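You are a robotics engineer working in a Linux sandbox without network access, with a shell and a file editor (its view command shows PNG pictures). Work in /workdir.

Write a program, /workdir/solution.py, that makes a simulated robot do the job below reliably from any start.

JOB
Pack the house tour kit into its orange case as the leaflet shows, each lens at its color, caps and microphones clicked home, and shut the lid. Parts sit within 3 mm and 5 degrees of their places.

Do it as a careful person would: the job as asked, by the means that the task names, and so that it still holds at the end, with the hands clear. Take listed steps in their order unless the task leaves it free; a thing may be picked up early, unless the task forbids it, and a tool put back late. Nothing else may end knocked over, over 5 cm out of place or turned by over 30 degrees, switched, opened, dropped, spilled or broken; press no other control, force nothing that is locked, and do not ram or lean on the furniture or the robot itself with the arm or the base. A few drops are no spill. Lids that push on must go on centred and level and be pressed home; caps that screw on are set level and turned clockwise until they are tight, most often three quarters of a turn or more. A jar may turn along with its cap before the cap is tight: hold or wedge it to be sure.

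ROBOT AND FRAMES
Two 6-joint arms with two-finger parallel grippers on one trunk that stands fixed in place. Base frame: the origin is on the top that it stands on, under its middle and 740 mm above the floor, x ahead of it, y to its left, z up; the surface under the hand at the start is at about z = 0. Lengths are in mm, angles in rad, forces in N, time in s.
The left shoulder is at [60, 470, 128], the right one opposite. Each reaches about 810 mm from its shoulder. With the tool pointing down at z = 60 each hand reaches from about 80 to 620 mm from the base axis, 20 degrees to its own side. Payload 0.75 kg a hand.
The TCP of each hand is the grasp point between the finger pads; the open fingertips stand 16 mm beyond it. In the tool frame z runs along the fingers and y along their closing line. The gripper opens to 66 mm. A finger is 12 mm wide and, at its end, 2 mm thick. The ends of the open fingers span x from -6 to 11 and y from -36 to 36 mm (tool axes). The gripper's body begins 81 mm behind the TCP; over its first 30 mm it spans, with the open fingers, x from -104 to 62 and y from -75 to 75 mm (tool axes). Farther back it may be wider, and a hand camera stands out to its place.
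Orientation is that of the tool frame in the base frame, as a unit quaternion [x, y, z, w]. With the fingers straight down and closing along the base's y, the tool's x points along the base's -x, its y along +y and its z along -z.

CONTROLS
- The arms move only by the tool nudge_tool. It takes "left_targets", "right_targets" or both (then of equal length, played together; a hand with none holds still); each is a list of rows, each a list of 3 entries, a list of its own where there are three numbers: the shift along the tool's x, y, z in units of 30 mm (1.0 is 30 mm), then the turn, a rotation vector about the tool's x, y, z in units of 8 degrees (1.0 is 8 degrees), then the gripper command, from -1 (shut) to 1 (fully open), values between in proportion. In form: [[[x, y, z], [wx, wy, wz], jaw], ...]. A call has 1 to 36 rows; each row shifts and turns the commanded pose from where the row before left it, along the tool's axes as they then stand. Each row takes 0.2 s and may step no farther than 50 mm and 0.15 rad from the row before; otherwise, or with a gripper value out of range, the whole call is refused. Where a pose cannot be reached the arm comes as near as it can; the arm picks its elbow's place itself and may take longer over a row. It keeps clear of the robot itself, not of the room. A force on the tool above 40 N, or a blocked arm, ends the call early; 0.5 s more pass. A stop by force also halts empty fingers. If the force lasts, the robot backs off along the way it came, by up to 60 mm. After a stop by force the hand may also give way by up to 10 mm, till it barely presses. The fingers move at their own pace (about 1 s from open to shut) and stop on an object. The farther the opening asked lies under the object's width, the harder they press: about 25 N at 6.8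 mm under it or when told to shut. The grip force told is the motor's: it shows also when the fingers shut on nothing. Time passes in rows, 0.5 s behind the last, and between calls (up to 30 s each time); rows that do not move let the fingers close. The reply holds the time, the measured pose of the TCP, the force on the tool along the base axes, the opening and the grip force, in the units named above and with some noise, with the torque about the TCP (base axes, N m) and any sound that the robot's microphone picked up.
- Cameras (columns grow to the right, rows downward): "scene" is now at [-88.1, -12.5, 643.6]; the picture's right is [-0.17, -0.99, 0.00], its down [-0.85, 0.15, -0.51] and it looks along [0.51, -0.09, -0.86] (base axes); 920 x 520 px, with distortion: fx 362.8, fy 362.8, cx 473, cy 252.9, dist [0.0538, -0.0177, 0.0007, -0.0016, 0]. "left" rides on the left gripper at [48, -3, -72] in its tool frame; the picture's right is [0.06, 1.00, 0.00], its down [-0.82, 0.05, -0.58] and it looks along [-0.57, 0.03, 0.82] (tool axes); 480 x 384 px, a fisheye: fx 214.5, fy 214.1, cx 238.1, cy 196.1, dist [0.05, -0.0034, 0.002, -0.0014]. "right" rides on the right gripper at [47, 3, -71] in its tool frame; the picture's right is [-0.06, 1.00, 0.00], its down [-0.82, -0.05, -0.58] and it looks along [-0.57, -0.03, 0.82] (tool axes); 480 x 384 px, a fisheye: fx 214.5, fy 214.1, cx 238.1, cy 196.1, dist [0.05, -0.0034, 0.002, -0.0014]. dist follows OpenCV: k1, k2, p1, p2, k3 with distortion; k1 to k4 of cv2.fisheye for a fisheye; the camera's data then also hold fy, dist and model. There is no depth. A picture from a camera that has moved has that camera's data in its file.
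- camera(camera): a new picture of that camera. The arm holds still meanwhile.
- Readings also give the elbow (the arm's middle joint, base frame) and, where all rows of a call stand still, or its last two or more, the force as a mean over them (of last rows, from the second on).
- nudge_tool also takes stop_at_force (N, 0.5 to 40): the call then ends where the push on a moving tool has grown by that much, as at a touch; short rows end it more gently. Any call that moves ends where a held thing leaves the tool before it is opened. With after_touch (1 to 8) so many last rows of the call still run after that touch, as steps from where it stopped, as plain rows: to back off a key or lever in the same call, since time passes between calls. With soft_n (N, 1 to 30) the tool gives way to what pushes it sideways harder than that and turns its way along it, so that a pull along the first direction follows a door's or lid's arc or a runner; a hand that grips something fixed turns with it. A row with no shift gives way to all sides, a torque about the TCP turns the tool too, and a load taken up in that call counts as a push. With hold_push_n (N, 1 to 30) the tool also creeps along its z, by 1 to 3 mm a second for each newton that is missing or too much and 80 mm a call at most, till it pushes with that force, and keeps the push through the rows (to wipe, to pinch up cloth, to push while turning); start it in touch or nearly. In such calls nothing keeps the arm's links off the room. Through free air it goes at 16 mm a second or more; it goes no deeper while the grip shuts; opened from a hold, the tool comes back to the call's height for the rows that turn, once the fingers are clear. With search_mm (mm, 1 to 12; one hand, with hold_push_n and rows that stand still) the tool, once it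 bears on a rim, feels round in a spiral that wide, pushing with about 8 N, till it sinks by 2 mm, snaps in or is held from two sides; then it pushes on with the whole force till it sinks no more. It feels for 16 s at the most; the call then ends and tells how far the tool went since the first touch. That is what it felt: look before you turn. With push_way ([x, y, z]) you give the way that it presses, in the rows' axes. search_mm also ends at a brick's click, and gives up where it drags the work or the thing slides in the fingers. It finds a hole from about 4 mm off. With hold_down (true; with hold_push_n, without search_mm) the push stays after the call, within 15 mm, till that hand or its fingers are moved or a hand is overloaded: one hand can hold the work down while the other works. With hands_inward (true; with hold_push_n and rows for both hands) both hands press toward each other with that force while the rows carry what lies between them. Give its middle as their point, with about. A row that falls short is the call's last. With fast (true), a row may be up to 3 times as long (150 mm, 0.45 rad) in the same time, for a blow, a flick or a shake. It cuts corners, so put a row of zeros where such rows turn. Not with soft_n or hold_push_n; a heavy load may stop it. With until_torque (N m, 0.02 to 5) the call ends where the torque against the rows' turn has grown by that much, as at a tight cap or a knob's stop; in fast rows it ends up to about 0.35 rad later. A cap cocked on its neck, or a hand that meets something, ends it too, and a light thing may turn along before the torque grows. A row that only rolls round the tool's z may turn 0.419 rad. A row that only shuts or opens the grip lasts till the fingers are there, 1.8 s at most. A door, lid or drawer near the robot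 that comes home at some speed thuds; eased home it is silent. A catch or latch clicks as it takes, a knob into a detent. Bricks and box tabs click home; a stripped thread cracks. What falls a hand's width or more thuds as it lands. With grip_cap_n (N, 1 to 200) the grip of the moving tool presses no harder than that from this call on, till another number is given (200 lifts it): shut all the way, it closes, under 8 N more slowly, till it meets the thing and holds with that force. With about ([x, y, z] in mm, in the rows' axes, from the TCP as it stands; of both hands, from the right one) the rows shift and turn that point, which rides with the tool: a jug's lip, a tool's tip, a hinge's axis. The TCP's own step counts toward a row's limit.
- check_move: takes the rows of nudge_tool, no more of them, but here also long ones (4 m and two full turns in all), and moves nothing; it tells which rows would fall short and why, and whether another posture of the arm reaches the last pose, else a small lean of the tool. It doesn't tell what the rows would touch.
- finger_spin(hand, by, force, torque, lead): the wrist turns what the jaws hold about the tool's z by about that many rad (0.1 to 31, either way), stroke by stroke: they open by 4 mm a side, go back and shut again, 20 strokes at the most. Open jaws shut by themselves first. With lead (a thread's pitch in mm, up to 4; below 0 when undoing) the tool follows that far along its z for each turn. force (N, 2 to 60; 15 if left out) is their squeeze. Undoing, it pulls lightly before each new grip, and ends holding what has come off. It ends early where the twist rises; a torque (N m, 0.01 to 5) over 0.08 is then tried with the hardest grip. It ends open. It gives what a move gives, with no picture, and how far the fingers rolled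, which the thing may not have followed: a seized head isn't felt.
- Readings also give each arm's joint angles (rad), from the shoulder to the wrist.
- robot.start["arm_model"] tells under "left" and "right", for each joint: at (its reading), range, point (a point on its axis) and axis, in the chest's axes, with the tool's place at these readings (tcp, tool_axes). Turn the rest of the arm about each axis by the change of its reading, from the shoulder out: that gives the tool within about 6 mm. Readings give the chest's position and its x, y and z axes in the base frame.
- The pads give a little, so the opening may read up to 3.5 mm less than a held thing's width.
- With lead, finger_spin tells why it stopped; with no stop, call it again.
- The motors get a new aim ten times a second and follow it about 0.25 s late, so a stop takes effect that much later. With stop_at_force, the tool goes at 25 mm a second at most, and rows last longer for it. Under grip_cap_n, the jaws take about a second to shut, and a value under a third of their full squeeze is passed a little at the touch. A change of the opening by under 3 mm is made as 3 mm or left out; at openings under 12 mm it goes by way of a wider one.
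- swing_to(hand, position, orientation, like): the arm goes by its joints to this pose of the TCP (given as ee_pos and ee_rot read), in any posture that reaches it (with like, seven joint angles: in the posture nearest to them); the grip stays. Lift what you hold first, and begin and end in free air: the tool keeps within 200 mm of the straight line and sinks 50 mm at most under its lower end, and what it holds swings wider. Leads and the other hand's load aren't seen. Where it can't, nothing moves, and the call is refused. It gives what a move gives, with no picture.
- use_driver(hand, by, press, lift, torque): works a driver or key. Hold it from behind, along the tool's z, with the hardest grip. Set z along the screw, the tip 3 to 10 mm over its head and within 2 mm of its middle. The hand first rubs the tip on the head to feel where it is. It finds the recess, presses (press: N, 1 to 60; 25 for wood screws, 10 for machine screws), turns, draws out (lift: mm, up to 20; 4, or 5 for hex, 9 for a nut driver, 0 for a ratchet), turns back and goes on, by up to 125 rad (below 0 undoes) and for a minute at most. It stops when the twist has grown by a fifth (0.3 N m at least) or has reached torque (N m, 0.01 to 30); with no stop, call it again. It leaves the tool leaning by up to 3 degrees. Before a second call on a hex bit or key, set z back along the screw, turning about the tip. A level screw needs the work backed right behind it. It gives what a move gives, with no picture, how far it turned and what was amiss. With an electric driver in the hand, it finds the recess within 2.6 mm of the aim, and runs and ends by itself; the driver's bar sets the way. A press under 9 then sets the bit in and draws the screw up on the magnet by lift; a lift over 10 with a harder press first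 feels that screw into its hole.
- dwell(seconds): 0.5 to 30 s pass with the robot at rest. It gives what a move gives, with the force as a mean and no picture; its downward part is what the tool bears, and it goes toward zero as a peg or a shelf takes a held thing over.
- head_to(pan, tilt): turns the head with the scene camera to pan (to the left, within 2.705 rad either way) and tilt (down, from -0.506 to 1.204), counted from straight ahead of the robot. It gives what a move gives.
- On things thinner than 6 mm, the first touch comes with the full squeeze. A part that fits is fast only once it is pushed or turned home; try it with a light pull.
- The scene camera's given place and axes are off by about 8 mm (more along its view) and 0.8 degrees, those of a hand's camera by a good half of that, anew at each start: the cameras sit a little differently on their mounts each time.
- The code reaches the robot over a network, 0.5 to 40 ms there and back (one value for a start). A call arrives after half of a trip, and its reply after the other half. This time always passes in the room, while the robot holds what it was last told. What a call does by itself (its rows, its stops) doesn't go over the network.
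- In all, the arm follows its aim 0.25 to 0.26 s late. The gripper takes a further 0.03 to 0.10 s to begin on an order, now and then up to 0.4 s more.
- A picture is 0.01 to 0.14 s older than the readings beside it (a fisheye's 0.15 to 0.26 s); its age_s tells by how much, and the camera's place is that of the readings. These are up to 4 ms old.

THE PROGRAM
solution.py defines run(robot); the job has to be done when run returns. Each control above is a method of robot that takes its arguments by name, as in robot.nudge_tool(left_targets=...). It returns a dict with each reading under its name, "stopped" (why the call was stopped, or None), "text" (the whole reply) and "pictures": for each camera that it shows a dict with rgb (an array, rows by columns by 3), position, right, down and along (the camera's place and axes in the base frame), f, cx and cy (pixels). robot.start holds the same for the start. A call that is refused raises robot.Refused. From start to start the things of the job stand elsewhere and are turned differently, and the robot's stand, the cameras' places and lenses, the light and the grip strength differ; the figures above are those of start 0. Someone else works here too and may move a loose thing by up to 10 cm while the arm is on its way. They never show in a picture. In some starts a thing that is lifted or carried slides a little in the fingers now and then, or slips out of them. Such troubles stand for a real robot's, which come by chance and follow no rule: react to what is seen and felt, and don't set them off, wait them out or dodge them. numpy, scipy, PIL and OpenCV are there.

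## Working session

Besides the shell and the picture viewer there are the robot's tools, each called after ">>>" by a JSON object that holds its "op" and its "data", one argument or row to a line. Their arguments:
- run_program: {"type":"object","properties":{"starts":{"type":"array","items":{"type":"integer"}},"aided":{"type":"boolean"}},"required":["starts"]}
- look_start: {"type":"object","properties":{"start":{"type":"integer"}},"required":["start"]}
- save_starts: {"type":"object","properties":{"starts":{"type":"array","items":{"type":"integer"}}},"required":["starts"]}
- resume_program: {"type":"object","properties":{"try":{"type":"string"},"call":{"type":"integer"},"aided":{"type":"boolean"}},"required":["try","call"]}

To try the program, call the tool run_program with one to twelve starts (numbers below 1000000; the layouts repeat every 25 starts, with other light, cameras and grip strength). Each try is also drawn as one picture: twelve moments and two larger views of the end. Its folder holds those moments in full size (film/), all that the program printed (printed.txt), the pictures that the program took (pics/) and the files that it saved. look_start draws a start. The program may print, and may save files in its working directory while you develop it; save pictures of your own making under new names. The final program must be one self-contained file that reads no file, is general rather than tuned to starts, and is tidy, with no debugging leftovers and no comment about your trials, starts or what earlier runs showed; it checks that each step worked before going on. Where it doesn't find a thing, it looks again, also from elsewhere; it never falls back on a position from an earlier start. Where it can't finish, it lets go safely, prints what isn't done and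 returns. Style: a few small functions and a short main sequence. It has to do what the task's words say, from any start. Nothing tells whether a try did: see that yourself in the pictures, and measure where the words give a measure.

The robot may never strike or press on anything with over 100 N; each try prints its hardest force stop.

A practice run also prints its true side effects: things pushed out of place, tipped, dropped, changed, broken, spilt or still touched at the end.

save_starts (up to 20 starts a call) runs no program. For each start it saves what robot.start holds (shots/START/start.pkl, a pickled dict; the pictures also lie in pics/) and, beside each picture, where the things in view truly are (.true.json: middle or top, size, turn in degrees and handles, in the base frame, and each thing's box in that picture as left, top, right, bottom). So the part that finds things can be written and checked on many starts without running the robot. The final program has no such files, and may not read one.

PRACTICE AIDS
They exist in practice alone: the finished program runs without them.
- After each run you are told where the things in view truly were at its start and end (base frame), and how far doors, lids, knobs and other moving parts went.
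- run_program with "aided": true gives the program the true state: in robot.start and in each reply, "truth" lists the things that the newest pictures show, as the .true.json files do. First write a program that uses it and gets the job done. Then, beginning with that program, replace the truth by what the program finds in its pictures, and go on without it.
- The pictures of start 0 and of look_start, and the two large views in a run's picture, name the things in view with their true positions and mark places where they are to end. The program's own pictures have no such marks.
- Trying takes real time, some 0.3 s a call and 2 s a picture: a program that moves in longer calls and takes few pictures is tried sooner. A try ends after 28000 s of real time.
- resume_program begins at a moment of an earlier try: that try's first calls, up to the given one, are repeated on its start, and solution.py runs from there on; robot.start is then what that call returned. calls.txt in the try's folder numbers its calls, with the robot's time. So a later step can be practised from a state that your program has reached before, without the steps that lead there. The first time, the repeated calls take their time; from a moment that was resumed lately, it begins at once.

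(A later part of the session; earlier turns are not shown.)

```bash
cd /workdir; wc -l src/*; cat src/90_main* src/85_lid*
```

```text
   106 src/10_geometry.py
   133 src/20_shapes.py
   153 src/30_kit.py
   138 src/40_pictures.py
   216 src/45_finding.py
   210 src/50_arm.py
   165 src/55_room.py
    83 src/60_calibration.py
   318 src/70_bench.py
   156 src/75_planning.py
   174 src/80_handling.py
   157 src/82_strays.py
   101 src/83_sliding.py
    85 src/85_lid.py
    88 src/90_main.py
  2283 total
# ---------------------------------------------------------------- the job

def recover(bench):
    """After a setback: park the arms, look over the table, and put down what the hands hold."""
    for arm in bench.arms:
        if arm.held and arm.grip(0) < arm.held_width - 4:
            bench.note_fall(arm.held.kind, origin(arm.tool))
            arm.held = None
        if effort(arm.joints, PARKED) > 90:
            arm.shunned.append(arm.joints)
            with contextlib.suppress(Setback):
                arm.rise(30)
            bench.park(arm)
            arm.swing(arm.aim)
    if bench.scene_camera is not None:
        survey(bench)
    for arm in bench.arms:
        if arm.held:
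            set_aside(bench, arm)


def persist(bench, step, *arguments, tries=3):
    """Do a step, again after each setback."""
    for attempt in range(tries):
        try:
            if attempt and bench.wall.pose is not UNSEEN:
                recover(bench)
            return step(bench, *arguments)
        except (Setback, bench.robot.Refused) as setback:
            reason = str(setback)
            print(f"Setback: {reason}.")
    raise Failure(reason)


def pack(bench, place):
    """Bring a part to its place, changing the grip or the hand on the table where that is needed."""
    if place.kind in bench.strays:
        clear_case(bench, place)
    for _ in range(7):
        part = find(bench, place.kind)
        if part.kind in bench.fallen and part.kind.stripe:
            see_which_way_up(bench, part)
        bench.letdowns.append(copy.copy(part))
        make_room(bench, (part, place))
        move = next_move(bench, part, place)
        say('MOVE', place.kind.name, move.arm.side, move.width, 'packs' if move.packs else 'via' if move.hover == HOVER else 'FETCH', round(lean_of(move.part.pose @ move.grip) / DEG), bench.robot.t)  #DBG
        take(bench, move)
        bench.letdowns, bench.eyes = [], []
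        if move.packs:
            break
        put_down(bench, move.arm, move.target)
        part.checked = move.hover == HOVER
    else:
        raise Failure(f"no grip takes the {place.kind.name} to its place")
    home = insert(bench, move.arm, place, move.target)
    if (home and place.clicks) or sits_in(bench, move.arm, place):
        bench.filled.append(place)
        if home or persist(bench, press_home, place):
            return
        bench.filled.remove(place)
    bench.note_fall(place.kind, origin(bench.case.pose @ seat_of(place)))
    raise Setback(f"the {place.kind.name} does not sit in its place")


def withdraw(bench):
    """Put down what the hands hold, and park the arms."""
    if any(arm.held for arm in bench.arms):
        recover(bench)
    for arm in bench.arms:
        bench.park(arm)


def run(robot):
    bench = Bench(robot)
    try:
        persist(bench, get_ready)
        for place in PLACES:
            if place.clicks and not any(other.x == place.x or (other.kind is CHARGER and place.kind is MIC) for other in bench.filled): continue  #DBG
            try: persist(bench, pack, place, tries=10); continue  #DBG
            except Failure as failure: print('FAILED', place.kind.name, failure); persist(bench, withdraw); continue  #DBG
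            persist(bench, pack, place, tries=10)
        persist(bench, shut_lid, bench.clicks, tries=4)
        persist(bench, withdraw)
    except Failure as failure:
        left = [place.kind.name for place in bench.empty]
        print(f"Not done: {failure}. The lid is not shut; still to be packed: {', '.join(left) or 'nothing'}.")
        with contextlib.suppress(Failure):
            persist(bench, withdraw, tries=2)
# ---------------------------------------------------------------- the lid

TAB = shift(0, -194, 20)                # in the lid's frame; the fingers pinch it from both ends
TAB_PIVOT = shift(3.5, 0, 11)           # the point of the tool frame that stays on the tab
LID_FRONT = (0, -70, FOAM + 28)         # where the shut lid is pressed, in the case's frame


def lid_sweep(bench, angles):
    """The cost, the arm and its tool's poses that best carry the tab through the lid's angles, leaning evenly."""
    leans = np.arange(-75, 76, 7.5) * DEG
    first, last, spin = grid(leans, leans, np.array([90, -90]) * DEG).T
    hands = bench.case.pose @ turn(X, np.linspace(first, last, len(angles))) @ turn(Z, spin) @ DOWN
    hands[..., :3, 3] = origin(lid_pose(bench.case.pose, angles) @ TAB)[:, None]
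    tools, costs = hands @ inverse(TAB_PIVOT), np.zeros((2, len(spin)))
    for (angle, poses), (arm, cost) in itertools.product(zip(angles, tools), list(zip(bench.arms, costs))):
        heights, free = (0, 30) if angle in angles[[0, -1]] else (0,), np.isfinite(cost)
        then = bench.imagined(bench.case.pose, angle)
        cost[free] = np.maximum(cost[free], tool_costs(then, arm, poses[free], OPEN, heights))
    costs += 2 * abs(last - first + angles[-1] - angles[0])
    which, best = np.unravel_index(costs.argmin(), costs.shape)
    return costs.min(), bench.arms[which], tools[:, best]


def pinch_tab(bench, arm, tool):
    """Pinch the open lid's tab with the tool at about this pose; gives how far off the tab was."""
    arm.grip(OPEN)
    bench.travel(arm, arm.joints_for(shift(z=30) @ tool))
    lid = bench.lid.pose
    seen, share = fit_edges(arm.look(), LID, lid, lid @ TAB, (4, 4, 4, 0.01, 0.01, 0.01), reaches=(8, 6, 4, 3, 2))
    off = (origin(seen @ TAB) - origin(lid @ TAB)) * (share > 0.35)
    say('lid', share, off)  #DBG
    arm.home_in(shift(*off + (0, 0, 10)) @ tool, origin(TAB_PIVOT), 1.5)
    arm.sink(tool[Z, 3] + off[Z], 6, 4.0)
    if arm.tool[Z, 3] > tool[Z, 3] + off[Z] + 5 or not 55 < arm.grip(0) < 62:
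        let_go(arm, OPEN, 30)
        raise Setback("the grip missed the lid's tab")
    return off


def leave_tab(bench, arm):
    """Open the fingers and draw them off the tab's free end: a finger that rubs on the tab would lift the lid."""
    start, way = arm.tool, -bench.case.pose[:3, Y]
    exits = shift(*np.outer(way, (30, 30, 30, 20, 20)) + np.outer((0, 0, 1), (2, 10, 20, 2, 10))) @ start
    exits = exits[np.isfinite(tool_costs(bench, arm, exits, OPEN, (0, 30)))]
    arm.grip(OPEN)
    for _ in range(3):
        if len(exits) and (origin(arm.tool) - origin(start)) @ way < 19:
            arm.slide(exits[0])
    say('left tab', len(exits), origin(inverse(bench.case.pose) @ arm.tool @ TAB_PIVOT))  #DBG
    arm.rise(30)


def lower_lid(bench):
    """Ease the lid down by its tab, as far as a hand can follow it."""
    for lowest in (3, 10, 17, 25, 35, 50, 70):
        angles = np.linspace(LID_OPEN, lowest * DEG, 22)
        cost, arm, tools = lid_sweep(bench, angles)
        if np.isfinite(cost):
            break
    else:
        raise Setback("no hand can swing the lid")
    say('lowest', lowest, cost, arm.side)  #DBG
    tools = shift(*np.outer(pinch_tab(bench, arm, tools[0]), angles / LID_OPEN)) @ tools
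    clicks = arm.clicks
    try:
        for stretch in np.array_split(tools[1:], 3):
            arm.follow(arm_joints(arm.sign, stretch), 10.0, rest=1)
            say('lid', origin(arm.tool) - origin(stretch[-1]), arm.opening)  #DBG
            if arm.opening < 50:
                raise Setback("the lid's tab has slipped out")
            bench.lid_angle = 0.0       # from here on it falls shut if it is let go
        if lowest == 3 and arm.clicks == clicks:
            arm.sink(tools[-1, Z, 3] - 22, 14)
        say('lid end', origin(inverse(bench.case.pose) @ arm.tool @ TAB_PIVOT), arm.opening)  #DBG
    finally:
        leave_tab(bench, arm)


def shut_lid(bench, clicks):
    """Lower the lid if it stands open and press it down; one more than so many clicks must have been heard."""
    if bench.lid_angle:
        make_room(bench, LID)
        lower_lid(bench)
    if abs(press(bench, shift(*LID_FRONT), 25, 14)) > 5 or bench.clicks == clicks:
        raise Setback("the lid does not click shut")
```

```bash
cd /workdir; cat src/80_handling* src/82_strays*
```

```text
# ---------------------------------------------------------------- handling the parts

# Where a part is offered to its place, try by try: in mm along the pads and across them.
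OFFERS = [(0, 0), (0, 0), (1.2, 0), (-1.2, 0), (0, 1.2), (0, -1.2), (2.4, 0), (-2.4, 0)]


def examine(bench, arm, part):
    """Fix the pose of a loose part by a picture from just above it."""
    quality, pose = locate(arm.look(), part, bench.bodies([part]))
    moved, part.checked = corner_shift(part.shape, pose, part.pose), False
    if quality > 0.52:
        part.pose = pose
    say('examine', round(quality, 2), round(moved, 1), true_err(part))  #DBG
    if part.pose is not pose or moved > 12:
        raise Setback(f"the {part.name} is not where it was seen")


def check_hold(arm):
    if arm.opening < arm.held_width - 4:
        raise Setback(f"the {arm.held.name} has slipped out")


def see_case(bench, arm):
    """Correct the case's pose by a picture of a hand's camera; gives the picture."""
    picture, known, foam = arm.look(), bench.case.pose, bench.filled_foam
    blockers = [bench.lid] + ([Body("held", arm.held.shape, arm.tool @ arm.hold)] if arm.held else [])
    pivot, best = shift(*origin(arm.tool)[:2], FOAM), Match(0, known)
    for reach, step, turning, enough in ((0, 1, 0, 1), (9, 1.5, 2, 0.8), (36, 2.5, 12, 0.65), (36, 3, 32, 0)):
        steps = np.arange(-reach, reach + 0.1, step)
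        twists = grid(steps, steps, [0], [0], [0], np.arange(-turning, turning + 1, 2) * DEG)
        guess = search_edges(picture, foam, known, pivot, twists, blockers)
        pose, share = fit_edges(picture, foam, level(known), pivot, (30, 30, 3, 0.005, 0.005, 0.2), blockers, guess,
                                (4, 3, 2, 2))
        say('  case', reach, round(share, 2), origin(pose) - origin(known))  #DBG
        best = best_of([best, Match(share, pose)])
        if best.quality > enough:
            break
    if best.quality < 0.5:
        raise Setback("the case is not where it was seen")
    bench.case.pose = best.pose
    return picture


def take(bench, move, fix_pose=examine):
    """Pick a part up with the planned grip."""
    arm, part = move.arm, move.part
    arm.grip(move.opening)
    bench.travel(arm, arm.joints_for(shift(z=move.hover) @ part.pose @ move.grip))
    fix_pose(bench, arm, part)
    goal = part.pose @ move.grip
    above = min(apply(part.pose, part.shape.corners)[:, Z].max() + 7 - (goal @ AT_PINCH)[Z, 3], move.hover - 15)
    arm.home_in(shift(z=above) @ goal, PINCH, 1.2)
    arm.sink(goal[Z, 3], 7, 4.5)
    off = untwist(inverse(arm.tool @ AT_PINCH) @ goal @ AT_PINCH)
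    width = arm.grip(0) if length(off[:3]) < 5 else 0
    say('grip', move.width, width, off * (1, 1, 1, 57, 57, 57))  #DBG
    if not move.width - 5 < width < move.widest:
        let_go(arm, move.opening, move.hover)
        raise Setback(f"the grip missed the {part.name}")
    bench.loose.remove(part)
    arm.held, arm.held_width = part, min(width, move.width)
    arm.hold = AT_PINCH @ twist(off * (1, 0, 1, 0, 1, 0)) @ inverse(move.grip @ AT_PINCH)
    arm.rise(move.hover)
    check_hold(arm)


def let_go(arm, opening, height=HOVER):
    """Open the fingers and lift the hand."""
    arm.held = None
    arm.grip(opening)
    arm.rise(height)


def put_down(bench, arm, target):
    """Set the part in the hand on the table."""
    part, goal = arm.held, target @ inverse(arm.hold)
    bench.travel(arm, arm.joints_for(shift(z=HOVER) @ goal))
    arm.home_in(shift(z=9) @ goal, origin(arm.hold), 3.0)
    arm.sink(goal[Z, 3] - 8, 4, 2.0)
    check_hold(arm)
    say('put down', (arm.tool @ arm.hold)[:3, 3] - origin(target))  #DBG
    part.pose = target
    bench.loose.append(part)
    let_go(arm, arm.opening + SPREAD + 3)


def set_aside(bench, arm):
    """Put the part in the hand down wherever the hand can."""
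    part = arm.held
    stops, unsteadiness = table_stops(bench, part, 2)
    if part.kind.round:
        stops, unsteadiness = (stops[:, None] @ part.kind.spins).reshape(-1, 4, 4), np.repeat(unsteadiness, 24)
    costs = unsteadiness + tool_costs(bench, arm, stops @ inverse(arm.hold), arm.opening + SPREAD, (4, HOVER))
    if np.isinf(costs.min()):
        raise Setback(f"there is nowhere to put the {part.name}")
    put_down(bench, arm, stops[costs.argmin()])


def insert(bench, arm, place, seat):
    """Put the part in the hand into its place, feeling for the rim; tells whether it is surely home."""
    def over_rim(height, along=0.0, across=0.0):
        tool = bench.case.pose @ shift(z=place.depth + height) @ seat @ inverse(arm.hold)
        return shift(*along * np.cross(tool[:3, Y], (0, 0, 1)) + across * tool[:3, Y]) @ tool

    bench.travel(arm, arm.joints_for(over_rim(30)), 20)
    see_case(bench, arm)
    for misses, offer in enumerate(OFFERS):
        if tool_costs(bench, arm, over_rim(0)[None], arm.opening, (0, 18))[0] == np.inf:
            break
        arm.slide(over_rim(17, *offer))
        check_hold(arm)
        see_case(bench, arm)
        arm.home_in(over_rim(5, *offer), origin(arm.hold), 0.5)
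        say('OFFER', offer, rel(bench.case.pose, arm.tool @ arm.hold, seat) - (0, 0, place.depth, 0, 0, 0), true_rel(arm, seat))  #DBG
        clicks, bottom = arm.clicks, over_rim(-place.depth)[Z, 3]
        arm.sink(bottom - 4, 6)
        if arm.clicks > clicks or arm.tool[Z, 3] - bottom < place.depth / 2 - 0.5:
            say('IN', rel(bench.case.pose, arm.tool @ arm.hold, seat) - (0, 0, place.depth, 0, 0, 0), true_rel(arm, seat))  #DBG
            if arm.clicks == clicks and (place.clicks or arm.tool[Z, 3] - bottom > 1.5):
                arm.sink(bottom - 8, 18 if place.clicks else 9)
            left, snapped = arm.tool[Z, 3] - bottom, arm.clicks > clicks
            say('BOTTOM', round(left, 1), snapped, true_rel(arm, seat))  #DBG
            check_hold(arm)
            let_go(arm, arm.held_width + SPREAD)
            return snapped if place.clicks else left < 3 and not misses
        say('MISSED', rel(bench.case.pose, arm.tool @ arm.hold, seat) - (0, 0, place.depth, 0, 0, 0), true_rel(arm, seat))  #DBG
        tipped = arm.tool[Z, 3] < over_rim(-7)[Z, 3]        # half in: it has turned in the fingers
        arm.rise(over_rim(17)[Z, 3] - arm.tool[Z, 3])
        if tipped:
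            break
    raise Setback(f"the {place.kind.name} does not go in")


def press(bench, spot, force, start):
    """Press on a spot of the case's frame with the shut fingertips, from so high above it.

    Gives how far above it they were stopped.
    """
    tools = shift(*origin(bench.case.pose @ spot)) @ leaning_hands((0, 10, 20, 30, 40)) @ inverse(AT_PINCH)
    costs = np.array([tool_costs(bench, arm, tools, 0, (8, HOVER)) for arm in bench.arms])
    if np.isinf(costs.min()):
        raise Setback("no hand can get at the spot to be pressed")
    which, best = np.unravel_index(costs.argmin(), costs.shape)
    arm, goal = bench.arms[which], inverse(bench.case.pose) @ tools[best]
    bench.travel(arm, arm.joints_for(shift(z=HOVER) @ bench.case.pose @ goal), 20)
    if bench.lid_angle:
        see_case(bench, arm)
    arm.grip(0)
    goal = bench.case.pose @ goal
    arm.home_in(shift(z=start) @ goal, PINCH, 1.2)
    arm.sink(goal[Z, 3] - 10, force, 3.5)
    left = arm.tool[Z, 3] - goal[Z, 3]
    say('PRESSED', left, bench.clicks)  #DBG
    arm.rise(HOVER)
    return left


def press_home(bench, place):
    """Press a part down into its place; tells whether it went home."""
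    clicks = bench.clicks
    for force in (25, 30) if place.clicks else (8, 14):
        left = press(bench, seat_of(place, place.kind.size[Z]), force, place.depth / 2 + 7)
        if bench.clicks > clicks if place.clicks else abs(left) < 5:
            return True
    return False


def sits_in(bench, arm, place):
    """Whether a picture of a hand's camera shows a part in a place."""
    picture, seat = arm.look(), bench.case.pose @ seat_of(place)
    pose, share = fit_edges(picture, place.kind.shape, seat, seat, (1, 1, 2, 0.01, 0.01, 0.01),
                            [bench.case, bench.lid, *bench.packed], reaches=(4, 3, 2))
    say('SITS', round(share, 2), origin(inverse(seat) @ pose), true_rel(arm, seat_of(place), Part(place.kind, 1, seat)))  #DBG
    return share > 0.4
# ---------------------------------------------------------------- parts that have fallen onto the case

# The search narrows in stages: edge points used, poses kept, and how far they may shift, rise and turn.
STAGES = ((40, 200, (30, 3, 0)), (80, 100, (4, 3, 0.15)), (80, 40, (3, 3, 0.2)), (80, 20, (2, 3, 0.1)),
          (80, 10, (1, 2, 0.05)), (80, 1, (1, 1, 0.03)))
SCATTER = np.vstack([np.zeros(6), np.random.default_rng(0).uniform(-1, 1, (600, 6))])
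TILTS = twist(np.c_[np.zeros((100, 3)), Rotation.from_quat(np.random.default_rng(0).normal(size=(100, 4))).as_rotvec()])


def directions(normals):
    """The directions of edges in a picture, in steps of 15 degrees."""
    return np.rint(np.arctan2(normals[:, Y], normals[:, X]) / (15 * DEG)).astype(int) % 12


class NewEdges:
    """The edges in a picture that the known bodies do not account for, for each of the directions."""

    def __init__(self, picture, known):
        self.picture = picture
        soft = cv2.GaussianBlur(np.log(picture.rgb + 20), (0, 0), 1.0)
        soft_x, soft_y = cv2.Sobel(soft, -1, 1, 0), cv2.Sobel(soft, -1, 0, 1)
        across = np.array([np.sqrt(length(soft_x * np.cos(angle) + soft_y * np.sin(angle)).clip(0, 1))
                           for angle in np.arange(12, dtype=np.float32) * 15 * DEG])
        expected = np.zeros_like(across)
        for body in known:
            others = [other for other in known if other is not body]
            pixels, normals = picture.across(*visible_outline(picture, body.shape, body.pose, others))
            for pixel, normal, direction in zip(pixels, normals, directions(normals)):
                ends = np.int32(np.rint(pixel + np.outer((-2, 2), (normal[Y], -normal[X]))))
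                for near in (-1, 0, 1):
                    cv2.line(expected[(direction + near) % 12], *ends.tolist(), 1, 4)
        evidence = (across - np.roll(across, 6, 0) - 0.1) * (1 - expected) * (1 - picture.blind)
        self.evidence = np.array([cv2.GaussianBlur(each, (0, 0), 0.8) for each in evidence])

    def outline(self, shape, pose):
        return shape.outline(origin(inverse(pose) @ self.picture.pose))

    def support(self, shape, pose, moves, count):
        """How well the edges bear out a shape at a pose after each of some small moves, by about count points."""
        points, along = self.outline(shape, pose)
        every = 1 + len(points) // count
        points, along = apply(pose, points[::every]), rotate(pose, along[::every])
        moved, layer = apply(moves, points), directions(self.picture.across(points, along)[1])
        column, row = np.moveaxis(np.rint(self.picture.project(moved)).astype(int), -1, 0)
        height, width = self.picture.blind.shape
        evidence = self.evidence[layer, row.clip(0, height - 1), column.clip(0, width - 1)]
        return (evidence * (moved[..., Z] > FOAM - 3)).sum(-1) * every


class Relief:
    """How high the case, with some of its places filled, stands at each mm of its frame."""

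    def __init__(self, filled):
        self.middle, self.heights = np.array([250, 200]), np.zeros((400, 500))
        self.heights[self.under(FOAM_BLOCK.corners)] = FOAM
        for place in PLACES:
            for solid in reversed(place.kind.shape.solids):
                corners = apply(seat_of(place), solid.corners)
                spot = self.under(corners)
                if place in filled:
                    self.heights[spot] = corners[:, Z].max()
                elif place.kind is not CAP:
                    self.heights[spot] = np.minimum(self.heights[spot], corners[:, Z].min())

    def under(self, corners):
        outline = cv2.convexHull(np.int32(np.rint(corners[:, :2] + self.middle)))
        return cv2.fillConvexPoly(np.zeros(self.heights.shape, np.uint8), outline, 1) > 0

    def drops(self, kind, poses):
        """How far a part would drop from each of the poses before it rests on the relief."""
        block = kind.shape.prisms[0]
        edges = block.edges[::1 + len(block.edges) // 60, :3] - kind.middle
        core = apply(poses, kind.middle + edges * (kind.size - 4) / (kind.size - 2 * block.edges[0, 12]))
        column, row = np.moveaxis(np.rint(core[..., :2] + self.middle).clip(0, 2 * self.middle - 1).astype(int), -1, 0)
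        return (core[..., Z] - self.heights[row, column]).min(-1) - 2


def narrow_down(views, relief, kind, poses, freedom):
    """The resting pose of a part that the views' new edges bear out best, starting from many and twisting them."""
    for count, kept, spread in STAGES:
        twists, matches = twist(SCATTER * freedom * np.repeat(spread, (2, 1, 3))), []
        for pose in poses:
            pivot = shift(*apply(pose, kind.centre[None])[0])
            moves = pivot @ twists @ inverse(pivot)
            if kept > 1:
                moves[:, Z, 3] += twists[:, Z, 3] - relief.drops(kind, moves @ pose)
            support = sum(view.support(kind.shape, pose, moves, count) for view in views)
            matches.append(Match(support.max(), moves[support.argmax()] @ pose))
        poses = [match.pose for match in sorted(matches, key=lambda match: -match.quality)[:kept]]
    return best_of(matches)


def match_stray(views, relief, place):
    """The best match, in the case's frame, of a place's part that lies flat on the case or else anyhow."""
    kind, spots = place.kind, shift(*grid(np.arange(-110, 111, 55), (-55, 0, 55), [FOAM]).T)[:, None]
    flat = (spots @ np.vstack([poses_at(kind, rest, (0, 0)) for rest in kind.rests])).reshape(-1, 4, 4)
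    tilted = (spots @ shift(z=kind.size.min() / 2) @ TILTS @ shift(*-kind.middle)).reshape(-1, 4, 4)
    support, pose = narrow_down(views, relief, kind, [*flat, *tilted, seat_of(place)], 1)
    support, pose = best_of([Match(0.78 * support, pose), narrow_down(views, relief, kind, flat, (1, 1, 0, 0, 0, 1))])
    return Match(4 * support / sum(len(view.outline(kind.shape, pose)[0]) for view in views), pose)


def case_view(bench, spot):
    """The new edges in a close view of a spot; both in the case's frame."""
    arm = go_to_view(bench, origin(bench.case.pose @ shift(*spot)))
    if not arm:
        raise Setback("no hand has a view of the case")
    view = NewEdges(see_case(bench, arm), [Body("foam", bench.filled_foam, bench.case.pose), bench.lid, *bench.loose])
    view.picture.pose = inverse(bench.case.pose) @ view.picture.pose
    return view


def find_on_case(bench, place):
    """What looks most like a place's part on the case, once a view aimed at it agrees."""
    views, spot = [case_view(bench, (-70, 0, FOAM + 20))], (70, 0, FOAM + 20)
    for _ in range(3):
        views.append(case_view(bench, spot))
        quality, pose = match_stray(views, Relief(bench.filled), place)
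        aimed_at, spot = spot, np.maximum(apply(pose, place.kind.centre[None])[0], (-np.inf, -np.inf, FOAM))
        say('stray', quality, spot, pose[Z, :3], true_err(Part(place.kind, 0, bench.case.pose @ pose)))  #DBG
        if len(views) > 2 and length(spot - aimed_at) < 12:
            break
    return Part(place.kind, min(quality, 0.9), bench.case.pose @ pose, origin(bench.case.pose @ views[-1].picture.pose))


def is_missing(bench, kind):
    """Whether a close look finds fewer parts of a kind on the table than are still to be packed."""
    for part in [part for part in bench.loose if part.kind is kind and not part.checked]:
        if part in bench.loose:
            inspect(bench, part, kind)
    found = sum(part.kind is kind and part.checked for part in bench.loose)
    return found < sum(place.kind is kind for place in bench.empty)


def go_by_case(bench, arm, part):
    """Fix the pose of a part that lies on the case by a picture of the case."""
    on_case = inverse(bench.case.pose) @ part.pose
    see_case(bench, arm)
    part.pose = bench.case.pose @ on_case


def clear_case(bench, place):
    """After a fall near the case: if the place's part lies on it, take it back to the table."""
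    if not is_missing(bench, place.kind):
        bench.strays.remove(place.kind)
    elif bench.merit(part := find_on_case(bench, place)) > 0.28:
        bench.letdowns.append(copy.copy(part))
        move = fetching_move(bench, part, FOAM)
        say('CLEAR', part.name, move.arm.side, move.opening, round(lean_of(part.pose @ move.grip) / DEG), true_err(part))  #DBG
        bench.loose.append(part)
        try:
            take(bench, move, go_by_case)
        finally:
            bench.loose = [other for other in bench.loose if other is not part]
        move.arm.rise(25)
        put_down(bench, move.arm, move.target)
        bench.strays.remove(place.kind)
```

```bash
cd /workdir; cat src/70_bench* src/83_sliding*
```

```text
# ---------------------------------------------------------------- the bench: what is where

TABLE = grid(np.arange(-60, 631, 30), np.arange(-540, 541, 30), [12])
WALL_BEHIND_LEAFLET = 200.0
UNSEEN = shift(5000)                    # the pose of a thing that has not been found yet


class Bench:
    """The robot, and all that is known of the things round it."""

    def __init__(self, robot):
        self.robot = robot
        self.arms = [Arm(robot, "left"), Arm(robot, "right")]
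        self.case, self.leaflet = Body("case", CASE, UNSEEN), Body("leaflet", LEAFLET, UNSEEN)
        self.wall = Body("wall", WALL, UNSEEN)
        self.lid_angle = LID_OPEN
        self.loose, self.filled = [], []        # the parts on the table, and the places that hold theirs
        self.fallen = []                        # the kinds of which a part may lie any way up
        self.strays = set()                     # the kinds of which a part may lie on the case
        self.scene_camera = None                # its pose, once that is corrected
        self.doubt = np.ones(len(TABLE))        # how likely a part was overlooked at each spot
        self.letdowns, self.eyes = [], []       # since the last grip: sightings that led nowhere, and viewpoints

    @property
    def lid(self):
        return Body("lid", LID, lid_pose(self.case.pose, self.lid_angle))

    @property
    def clicks(self):
        return sum(arm.clicks for arm in self.arms)

    @property
    def empty(self):
        return [place for place in PLACES if place not in self.filled]

    @property
    def packed(self):
        return [Body(place.kind.name, place.kind.shape, self.case.pose @ seat_of(place)) for place in self.filled]

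    @property
    def filled_foam(self):
        """The shape of the foam with the parts in it; their edges count for less than the foam's."""
        parts = [prism.placed(seat_of(place)) for place in self.filled for prism in place.kind.shape.prisms]
        for prism in parts:
            prism.edges[:, 3:6] *= 0.5
        return Shape(*FOAM_TOP.prisms, FOAM_BLOCK, *parts)

    def imagined(self, case_pose, lid_angle):
        """The bench as it would be with the case, or its lid, elsewhere."""
        other = copy.copy(self)
        other.case, other.lid_angle = Body("case", CASE, case_pose), lid_angle
        return other

    def bodies(self, without=()):
        stand = Body("stand", LEAFLET_STAND, self.leaflet.pose)
        things = [*FIXED, self.case, self.lid, self.leaflet, stand, self.wall, *self.packed, *self.loose]
        return [thing for thing in things if thing not in without]

    def obstacles(self, arm, without=()):
        other = Body("other arm", PARKED_ARM, shift(60, 470 * arm.sign))
        return Obstacles([*self.bodies(without), other])

    def park(self, arm):
        if effort(arm.joints, PARKED) > 90:
            arm.follow(find_way(arm, PARKED, self.obstacles(arm), 35))

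    def travel(self, arm, goal, margin=25):
        """Take a hand to a posture, with the other arm out of the way."""
        if np.isnan(goal).any():
            raise Setback(f"the {arm.side} arm cannot reach")
        self.park(self.arms[arm is self.arms[0]])
        arm.follow(find_way(arm, goal, self.obstacles(arm), margin))

    def overview(self):
        """A picture of the whole table, with both arms out of the way."""
        for arm in self.arms:
            self.park(arm)
        return Picture(self.robot.camera(camera="scene")["pictures"]["scene"], self.scene_camera)

    def viewpoints(self, arm, point, distances, leans, margin, cost):
        """Costs and postures, cheapest first, in which the hand's camera has a free view of a point."""
        tools = shift(*point) @ leaning_hands(leans)[:, None] @ shift(-25, 0, -np.array(distances, float))
        tools = tools.reshape(-1, 4, 4)
        joints = arm.joints_for(tools)
        costs = cost(tools, joints)
        obstacles = self.obstacles(arm)
        screens = [*FIXED, self.lid, self.leaflet] + [self.case] * int(point[Z] < FOAM - 5)
        for i in np.argsort(costs)[:np.isfinite(costs).sum()]:
            eye = origin(tools[i] @ arm.mount)
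            if (not any(body.hides(np.array([point]), eye, 9)[0] for body in screens)
                    and obstacles.arm_gaps(arm, joints[[i]], OPEN).min() >= margin):
                yield costs[i], joints[i]

    def merit(self, part):
        """The quality of a sighting, less something for each time that one like it led nowhere."""
        return part.quality - 0.15 * sum(other.kind is part.kind and length(other.centre - part.centre) < 25
                                         for other in self.letdowns)

    def note_fall(self, kind, spot):
        self.fallen.append(kind)
        if length((spot - origin(self.case.pose))[:2]) < 260:
            self.strays.add(kind)
        self.doubt = np.maximum(self.doubt, np.exp(-(length((TABLE - spot)[:, :2]) / 170) ** 2))

    def take_stock(self, picture, sought=None, doubted=None):
        """Bring the loose parts up to date with a picture; gives which spots of the table it shows.

        Vague sightings, and the doubted one, yield to what matches better.
        """
        fixtures = self.bodies(self.loose)
        colours, around = Colours(picture, fixtures), grid((-3, 0, 3), (-3, 0, 3), [0])[None]
        self.loose = [part for part in self.loose if colours.bare(part.centre + around)[0].mean() < 0.7]
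        for part in self.loose:
            if not part.checked and part is not doubted and length(part.centre - picture.eye) < 320:
                quality, pose = colours.refine(part.shape, part.pose, 20, 1.5, 0)
                part.pose = pose if quality > 0.8 else part.pose
        rivals = [part for part in self.loose if part.vague or part is doubted]
        self.loose = [part for part in self.loose if part not in rivals]
        missing, solid = collections.Counter(place.kind for place in self.empty), Obstacles(fixtures)
        rivals += [part for part in find_parts(picture, self.bodies(), list(missing), [sought, *self.fallen])
                   if solid.distances(part.centre[None]).min() > part.kind.size.min() / 2 - 4]
        missing.subtract(part.kind for part in self.loose)
        known = len(self.loose)  #DBG
        for part in sorted(rivals, key=lambda part: -self.merit(part) - 0.002 * part.kind.size.max()):
            if (missing[part.kind] > 0 or not part.vague) and not any(map(part.overlaps, self.loose)):
                self.loose.append(part)
                missing[part.kind] -= 1
        say('stock', known, [(p.name, round(float(p.quality), 2), true_err(p)) for p in self.loose[known:]])  #DBG
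        return colours.sample(TABLE[None])[1][0] > 0.5


# ---------------------------------------------------------------- getting to know the bench

def see_leaflet(bench, picture):
    bench.leaflet.pose = find_leaflet(picture, [*FIXED, bench.case, bench.lid])
    bench.wall.pose = shift(bench.leaflet.pose[X, 3] + WALL_BEHIND_LEAFLET) @ turn(Z, -90 * DEG)
    say('leaflet', origin(bench.leaflet.pose))  #DBG


def see_fixtures(bench):
    """Park the arms, and find the case, the leaflet and the wall; gives the picture that shows them."""
    for arm in bench.arms:
        if (bend := 0.7 - arm.joints[2]) > 0.1:        # rows cannot lead an arm that is nearly straight
            arm.swing(arm.readings + (0, -0.2 - 0.6 * bend, bend, 0, -0.4 * bend, 0))
        arm.follow([arm.joints - (0, 0.35, 0, 0, 0, 0), PARKED], rest=0)
        arm.swing(arm.aim)
    for pan, tilt in ((0.0, 1.05), (0.15, 0.95), (-0.15, 0.95)):
        bench.robot.head_to(pan=pan, tilt=tilt)
        picture = bench.overview()
        quality, bench.case.pose = find_case(picture)
        say('case', quality, origin(bench.case.pose))  #DBG
        if quality > 0.5:
            see_leaflet(bench, picture)
            return picture
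    raise Setback("the open case is nowhere to be seen")


def foam_view(bench, arm, visited, sure):
    """A posture with a view of the foam, unlike those visited; a cautious one unless the arm is sure."""
    def cost(tools, joints):
        if not visited:
            return lean_of(tools) * 300 + effort(arm.joints, joints) / 5
        novelty = np.min([length((joints - old) * (6, 4, 4, 2, 2, 1)) for old in visited], 0)
        return effort(arm.joints, joints) / 400 - novelty

    for x in np.roll((0, -50, 50), -len(visited)):
        spot = origin(bench.case.pose @ shift(x, -10, FOAM))
        for _, joints in bench.viewpoints(arm, spot, (90, 140, 190) if sure else (170, 210), (0, 15, 30, 45),
                                          30 if sure else 45, cost):
            return joints
    raise Setback(f"the {arm.side} hand has no view of the case")


def calibrate(bench):
    """Look at the foam from several sides with each hand, and calibrate the arms by it."""
    sightings = []
    for arm in bench.arms:
        visited, good = [], 0
        while good < 6 and len(visited) < 10:
            visited.append(foam_view(bench, arm, visited, good > 1))
            bench.travel(arm, visited[-1], 30 if good > 1 else 45)
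            picture = arm.look()
            if not good:
                arm.mount = fit_mount([FingerView(picture, arm.opening)], arm.mount)
                picture = arm.look()
            pose, share = see_foam(picture, bench.case.pose, [bench.lid])
            if share > 0.7:
                good += 1
                sightings.append((arm, arm.readings, inverse(picture.pose) @ pose,
                                  FingerView(picture, arm.opening).match(arm.mount, 3)))
                worst = adjust(bench.arms, bench.case, sightings)
                say(arm.side, round(share, 2), round(worst, 1), np.round(arm.offsets / DEG, 2))  #DBG
                if worst > 15:
                    raise Setback("the views of the case disagree")
        if good < 4:
            raise Setback(f"the {arm.side} hand's camera does not show the case")


def get_ready(bench):
    """Find everything on the table, and calibrate the arms and the scene camera."""
    picture = see_fixtures(bench)
    seen = bench.case.pose
    calibrate(bench)
    seen, _ = fit_edges(picture, FOAM_TOP, bench.case.pose, picture.pose, (8, 8, 10, 0.014, 0.014, 0.014),
                        [bench.lid], seen, (3, 2, 2))
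    bench.scene_camera = picture.pose = bench.case.pose @ inverse(seen) @ picture.pose
    see_leaflet(bench, picture)
    bench.doubt = 1 - 0.9 * bench.take_stock(picture)


def survey(bench, sought=None):
    """Look over the whole table again, for things that have moved."""
    picture = bench.overview()
    quality, pose = find_case(picture)
    if not bench.empty:
        is_open = lid_shows(picture, pose, LID_OPEN) > lid_shows(picture, bench.case.pose, 0.0)
        bench.lid_angle = LID_OPEN if is_open else 0.0
    say('survey', quality, untwist(inverse(bench.case.pose) @ pose) * (1, 1, 1, 57, 57, 57))  #DBG
    if bench.lid_angle and quality > 0.5 and corner_shift(CASE, pose, bench.case.pose) > 12:
        bench.case.pose = pose
    bench.doubt = np.maximum(bench.doubt, 0.3) * (1 - 0.67 * bench.take_stock(picture, sought))


def go_to_view(bench, spot, normals=((0, 0, 1),)):
    """Take a hand to a close view of a spot, from a fresh side and onto a face with one of these normals.

    Gives its arm; None if there is no view.
    """
    choices = []
    for arm in bench.arms:
        def cost(tools, joints):
            eyes = origin(tools @ arm.mount)
            aslant = np.maximum(0.45 - (unit(eyes - spot) @ np.transpose(normals)).max(1), 0)
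            return (effort(arm.joints, joints) / 4 + 150 * lean_of(tools) + 2 * length(origin(tools) - spot)
                    + 1500 * aslant + 20 * np.maximum(85 - tools[:, Z, 3], 0)
                    + sum(300 * (length(eyes - eye) < 80) for eye in bench.eyes))

        views = bench.viewpoints(arm, spot, (85, 125, 180, 250), (0, 20, 40, 60), 22, cost)
        choices += [(*view, arm) for view in itertools.islice(views, 1)]
    if choices:
        _, joints, arm = min(choices, key=lambda choice: choice[0])
        bench.eyes.append(origin(arm_frames(arm.sign, joints)[2] @ arm.mount))
        arm.grip(OPEN)
        bench.travel(arm, joints)
        return arm


def inspect(bench, sighting, sought):
    """Look at a part that was sighted: at what it really is, where it lies and which way it faces."""
    spot, facing = sighting.centre, np.eye(3)[Z] if sighting.kind.round else sighting.pose[:3, Y]
    before, arm = copy.copy(sighting), go_to_view(bench, spot, (facing, -facing))
    if arm:
        picture = arm.look()
        sighting.quality, sighting.pose = locate(picture, sighting, bench.bodies([sighting]))
        bench.take_stock(picture, sought, sighting)
        for part in [part for part in bench.loose if not part.checked and length(part.centre - spot) < 35]:
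            if part is not sighting:
                part.quality, part.pose = locate(picture, part, bench.bodies([part]))
            part.checked = part.kind.round or abs(part.pose[:3, Y] @ facing) > 0.7
            say('inspected', part.name, round(part.quality, 2), true_err(part))  #DBG
            if part.quality < 0.55:
                bench.loose.remove(part)
            elif not part.kind.lies_as_usual(part.pose):
                bench.fallen.append(part.kind)
    else:
        say('no view of', sighting.name, spot)  #DBG
        sighting.checked = True
    if not arm or not any(part.kind is before.kind and length(part.centre - spot) < 35 for part in bench.loose):
        bench.letdowns.append(before)


def see_which_way_up(bench, part):
    """Tell a part's top from its foot by its stripe, if that can be seen as the part lies."""
    kind, bench.eyes = part.kind, []
    flips = shift(*kind.middle) @ turn(Y, np.array([0, 180]) * DEG) @ shift(*-kind.middle)
    normals = rotate(part.pose @ flips[:, None] @ kind.spins[:2], kind.stripe.normal).reshape(-1, 3)
    if normals[:, Z].max() > -0.5 and (arm := go_to_view(bench, part.centre, normals)):
        picture = arm.look()
        quality, pose = locate(picture, part, bench.bodies([part]))
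        say('way up', quality, [round(float(stripe_evidence(picture, kind, p)), 2) for p in pose @ flips], pose[:3, Z], true_err(part))  #DBG
        if quality > 0.55:
            part.pose = max(pose @ flips, key=lambda pose: stripe_evidence(picture, kind, pose))


def least_known(bench):
    """The spot of the table where a part is most likely to have been overlooked, and whether that is likely."""
    doubt = bench.doubt * (Obstacles(bench.bodies()).distances(TABLE).min(0) > 10)
    doubt = (length(TABLE[:, None] - TABLE) < 70) @ doubt * (doubt > 0)
    return TABLE[doubt.argmax()], doubt.max() > 2.5


def search(bench, spot, sought):
    bench.doubt[length(TABLE - spot) < 35] = 0
    say('search', spot)  #DBG
    if arm := go_to_view(bench, spot):
        bench.doubt[bench.take_stock(arm.look(), sought) & (length(TABLE - spot) < 150)] = 0


def find(bench, kind):
    """A loose part of a kind, seen from close by; looks again, and from elsewhere, until one is found."""
    surveyed = False
    for _ in range(14):
        part = max((part for part in bench.loose if part.kind is kind), default=None,
                   key=lambda part: bench.merit(part) + 0.2 * part.checked)
        spot, likely = least_known(bench)
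        unchecked = [part for part in bench.loose if not part.checked]
        if part and (bench.merit(part) > 0.55 or (surveyed and not likely)):
            if part.checked:
                return part
            inspect(bench, part, kind)
        elif not surveyed:
            survey(bench, kind)
            surveyed = True
        elif unchecked and not likely:
            inspect(bench, min(unchecked, key=lambda part: part.quality), kind)
        else:
            search(bench, spot, kind)
    raise Setback(f"no {kind.name} is to be found")
# ---------------------------------------------------------------- making room by sliding the case

CASE_BALLS = np.pad(np.vstack([solid.edges[::7, :3] for solid in OPEN_CASE.solids[:2]]), ((0, 0), (0, 1)))
# Where the case is pinched, and how wide it is there: by the light, or else by the foam in front of its pocket.
BY_LIGHT, BY_FOAM = (shift(22, 8, 42), 22.0), (shift(5, -17, FOAM - 12), 28.0)


def hardships(bench, task):
    """What the best grips cost: to shut the lid, or to pick a part up and to put it into a place."""
    if task is LID:
        return np.minimum([lid_sweep(bench, np.linspace(LID_OPEN, 3 * DEG, 6))[0] / 2], HOPELESS)
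    part, place = task
    costs = np.vstack([picking_costs(bench, part)[0], placing_costs(bench, part, place)[0]])
    costs = np.minimum((costs + part.kind.awkwardness).min(2), HOPELESS)
    either_hand, one_hand = costs.min(1), costs[:, costs.sum(0).argmin()]
    return either_hand if one_hand.sum() > either_hand.sum() + 1 and shared_spots(bench).any() else one_hand


def tasks_ahead(bench, task):
    """The tasks that are left after this one: each a loose part and its place, or the lid."""
    if task is LID:
        return []
    parts = [part for part in bench.loose if part is not task[0]]
    places = [place for place in bench.empty if place is not task[1]]
    return [*(pair for kind in KINDS for pair in zip((part for part in parts if part.kind is kind),
                                                     (place for place in places if place.kind is kind))), LID]


def free_ways(bench):
    """Rows of poses along which the case can slide without touching anything, the shortest first."""
    steps = np.arange(-150, 151, 25)
    ends = grid(steps, steps, np.arange(-45, 46, 15) * DEG)
    others = Obstacles([*FIXED, bench.leaflet, bench.wall, *bench.loose], -np.inf)
    for end in sorted(ends, key=lambda end: length(end * (1, 1, 120))):
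        x, y, yaw = np.linspace(0, end, 10).T
        way = bench.case.pose @ shift(x, y) @ turn(Z, yaw)
        gaps = others.gaps(way, CASE_BALLS).min(1)
        if gaps.min() >= min(gaps[0] - 1, 10):
            yield length(end * (1, 1, 120)), way


def case_handle(bench, way):
    """The arm, its pose in the case's frame and the width it pinches to slide the case along a way; or None."""
    spot, width = BY_LIGHT if any(place.kind is LIGHT for place in bench.filled) else BY_FOAM
    lean, spin = grid(range(-45, 46, 15), (0, 180)).T * DEG
    hands = spot @ turn(Y, lean) @ turn(Z, spin) @ DOWN @ inverse(AT_PINCH)
    heights = (FOAM + 8 - spot[Z, 3], HOVER)
    costs = np.max([[tool_costs(bench.imagined(pose, LID_OPEN), arm, pose @ hands, width + 10, heights)
                     for arm in bench.arms] for pose in way[::3]], 0)
    if costs.min() < 2 * TIGHT:
        which, best = np.unravel_index(costs.argmin(), costs.shape)
        return bench.arms[which], hands[best], width


def slide_case(bench, way, arm, hand, width):
    """Pinch the case, and slide it along a way."""
    motion = inverse(way[0]) @ np.vstack([way[1:], way[-1:], way[-1:]])
    arm.grip(width + 10)
    bench.travel(arm, arm.joints_for(shift(z=HOVER) @ bench.case.pose @ hand), 20)
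    see_case(bench, arm)
    goal = bench.case.pose @ hand
    arm.home_in(shift(z=18) @ goal, PINCH, 1.0)
    arm.sink(goal[Z, 3], 7, 4.0)
    sag = arm.sag.copy()
    try:
        if arm.tool[Z, 3] > goal[Z, 3] + 4 or not abs(arm.grip(0) - width) < 6:
            raise Setback("the grip missed the case")
        for pose in bench.case.pose @ motion:
            arm.follow([arm_joints(arm.sign, pose @ hand)], 8.0, rest=0)
            say('  slide', origin(arm.tool) - origin(pose @ hand), arm.opening, np.array(bench.robot.last[arm.side + '_wrist_force']))  #DBG
    finally:
        arm.sag = sag
        arm.follow([arm.joints])
        bench.case.pose = level(arm.tool @ inverse(hand))
        let_go(arm, width + 10)
    see_case(bench, arm)
    say('slid', untwist(inverse(way[-1]) @ bench.case.pose) * (1, 1, 1, 57, 57, 57))  #DBG


def roomier_spot(bench, task):
    """The arguments of slide_case that ease a task and hinder no other; None without need or way."""
    needs = hardships(bench, task)
    if needs.max() < TIGHT:
        return None
    allowances = [(task, 0), *((other, hardships(bench, other).clip(EASY)) for other in tasks_ahead(bench, task))]
    best, plan = needs.sum() - 3, None
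    for distance, way in free_ways(bench):
        cost, moved = distance / 120, bench.imagined(way[-1], LID_OPEN)
        for each, allowance in allowances:
            if cost < best:
                cost += (hardships(moved, each) - allowance).clip(0).sum()
        if cost < best and (handle := case_handle(bench, way)):
            best, plan = cost, (way, *handle)
    return plan


def make_room(bench, task):
    """Slide the case if a task is hard where it stands, and easier elsewhere."""
    if plan := roomier_spot(bench, task):
        say('SLIDE', untwist(inverse(plan[0][0]) @ plan[0][-1]) * (1, 1, 1, 57, 57, 57), plan[1].side, plan[3])  #DBG
        slide_case(bench, *plan)
```

```bash
cd /workdir; cat runs/031_start279/say.txt | grep -n -E "MOVE|Setback|BOTTOM|SITS|PRESSED|FAILED|grip |examine" | cut -c1-200 | tail -70
```

```text
321:[367] BOTTOM -3.3 False T -0.1 0.8 z0.0 yaw 0 tilt 0
322:[370] SITS 0.8 [-0.7  1.  -3.8] T -0.1 0.8 z0.0 yaw 0 tilt 0
350:[414] PRINT Setback: no green lens is to be found.
377:[456] MOVE green lens left 34.0 packs 15 793.1
378:[459] examine 0.91 0.7 E 2 -0 -1 y0
384:[466] grip 34.0 32.5 [-0.1 -0.5 -0.2  0.2 -0.1 -0.3]
405:[485] BOTTOM -2.7 False T 0.0 0.4 z0.0 yaw 0 tilt 0
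406:[488] SITS 0.81 [ 0.5  0.9 -4.4] T 1.0 0.1 z0.0 yaw 0 tilt 0
407:[488] MOVE red lens left 34.0 packs 45 831.0
408:[491] examine 0.88 0.8 E 2 1 -1 y0
415:[499] grip 34.0 32.5 [-1.  -1.1  0.1  0.4 -0.3 -0. ]
440:[520] BOTTOM -0.5 False T 1.1 -0.3 z0.0 yaw 0 tilt 0
441:[523] SITS 0.42 [ 1.1 -0.1  0.2] T 1.1 -0.3 z0.0 yaw 0 tilt 0
442:[523] MOVE cap left 38.8 packs 15 875.1
443:[526] examine 0.91 1.2 E 2 1 2 y0
450:[534] grip 38.8 38.0 [-0.5  1.2 -0.2 -0.2 -0.1  0.3]
470:[551] BOTTOM 0.5 True T 0.9 0.6 z-1.0 yaw 0 tilt 2
471:[553] MOVE cap left 38.8 packs 15 920.9
472:[556] examine 0.86 1.4 E 2 -0 1 y0
478:[563] grip 38.8 37.4 [-1.  -0.4 -0.4  0.1  0.1 -0.2]
506:[587] BOTTOM -0.3 True T 1.0 0.1 z0.0 yaw 0 tilt 0
507:[589] MOVE cap left 38.8 packs 15 969.2
508:[592] examine 0.02 26.0 E -31 65 0 y0
509:[592] PRINT Setback: the cap is not where it was seen.
515:[603] MOVE cap left 38.8 packs 30 1002.2
516:[606] examine 0.88 0.5 E 1 0 1 y0
522:[613] grip 38.8 38.0 [ 0.6 -0.8  0.3  0.1  0.3  0.2]
543:[629] BOTTOM -0.7 True T 1.1 -0.3 z0.0 yaw 0 tilt 0
546:[635] MOVE charger right 38.0 packs 15 1053.3
547:[638] examine 0.88 0.5 E -3 -0 1 y-0
553:[645] grip 38.0 37.4 [-0.7  1.5  0.1 -0.3 -0.2 -0.5]
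574:[662] BOTTOM -0.2 False T -0.1 0.3 z0.0 yaw -1 tilt 0
575:[665] SITS 0.95 [-0.5  0.4 -0. ] T -0.1 0.3 z0.0 yaw -1 tilt 0
576:[665] MOVE microphone right 13.8 FETCH 40 1094.6
577:[668] examine 0.89 0.8 E -1 2 -0 y-1
582:[674] grip 13.8 33.4 [ 0.5  0.3 -0.4 -0.1  0.2  0.1]
589:[683] MOVE microphone right 23.8 via 45 1148.8
590:[686] examine 0.7 5.5 E -1 4 -1 y-1
595:[692] grip 23.8 22.8 [ 0.3  0.5  0.7 -0.2 -0.4  0.1]
603:[702] MOVE microphone right 23.8 packs 30 1180.1
604:[705] examine 0.83 2.0 E -2 -2 -0 y-1
609:[711] grip 23.8 22.8 [-0.8  0.7  0.3 -0.  -0.  -0.5]
669:[766] BOTTOM -3.0 False T -1.0 0.3 z0.0 yaw -1 tilt 1
671:[769] SITS 0.71 [0.5 0.1 0. ] T -0.0 0.1 z0.0 yaw -1 tilt 0
683:[781] PRESSED 1.33 4
697:[796] PRESSED 0.75 4
698:[797] PRINT Setback: the microphone does not sit in its place.
725:[828] grip 13.8 13.2 [ 0.6  1.6 -0.4 -0.  -0.2 -0.4]
736:[842] PRINT Setback: the right arm was stopped: stopped in row 1 (right hand): the force on the tool passed its limit at 42 N (the readings are from after the stop); the commanded pose is now the 
747:[856] PRINT Setback: the right arm was stopped: stopped in row 1 (right hand): the force on the tool passed its limit at 40 N (the readings are from after the stop); the commanded pose is now the 
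762:[878] MOVE microphone right 23.8 via 45 1529.7
763:[881] examine 0.77 2.5 E 0 1 -1 y-1
768:[887] grip 23.8 22.8 [ 0.9  0.8 -0.2 -0.2 -0.2 -0.4]
776:[899] MOVE microphone right 23.8 packs 30 1566.8
777:[902] examine 0.85 2.3 E -1 -0 0 y3
783:[909] grip 23.8 22.9 [-0.4  0.2  0.3  0.  -0.4 -0.1]
804:[928] BOTTOM -7.8 False T -0.0 0.1 z-5.0 yaw -2 tilt 1
805:[931] SITS 0.67 [ 0.3  0.4 -8.8] T -0.0 0.1 z-12.0 yaw 0 tilt 0
816:[942] PRESSED -9.2 4
829:[956] PRESSED -9.27 4
830:[957] PRINT Setback: the microphone does not sit in its place.
852:[981] grip 13.8 0.0 [ 0.7 -0.1  0.2  0.2  0.1 -0.3]
853:[983] PRINT Setback: the grip missed the microphone.
870:[1003] MOVE microphone right 23.8 packs 15 1876.0
871:[1006] examine 0.84 2.6 E 1 -1 -1 y2
878:[1014] grip 23.8 22.8 [-0.1  0.2 -0.4  0.  -0.1 -0. ]
974:[1102] PRINT Setback: the microphone does not go in.
1000:[1136] MOVE microphone right 23.8 packs 30 2155.8
1001:[1139] examine 0.9 1.4 E 0 -1 -1 y-0
1008:[1147] grip 23.8 22.8 [-0.1 -0.4  0.2  0.1 -0.3  0.1]
```

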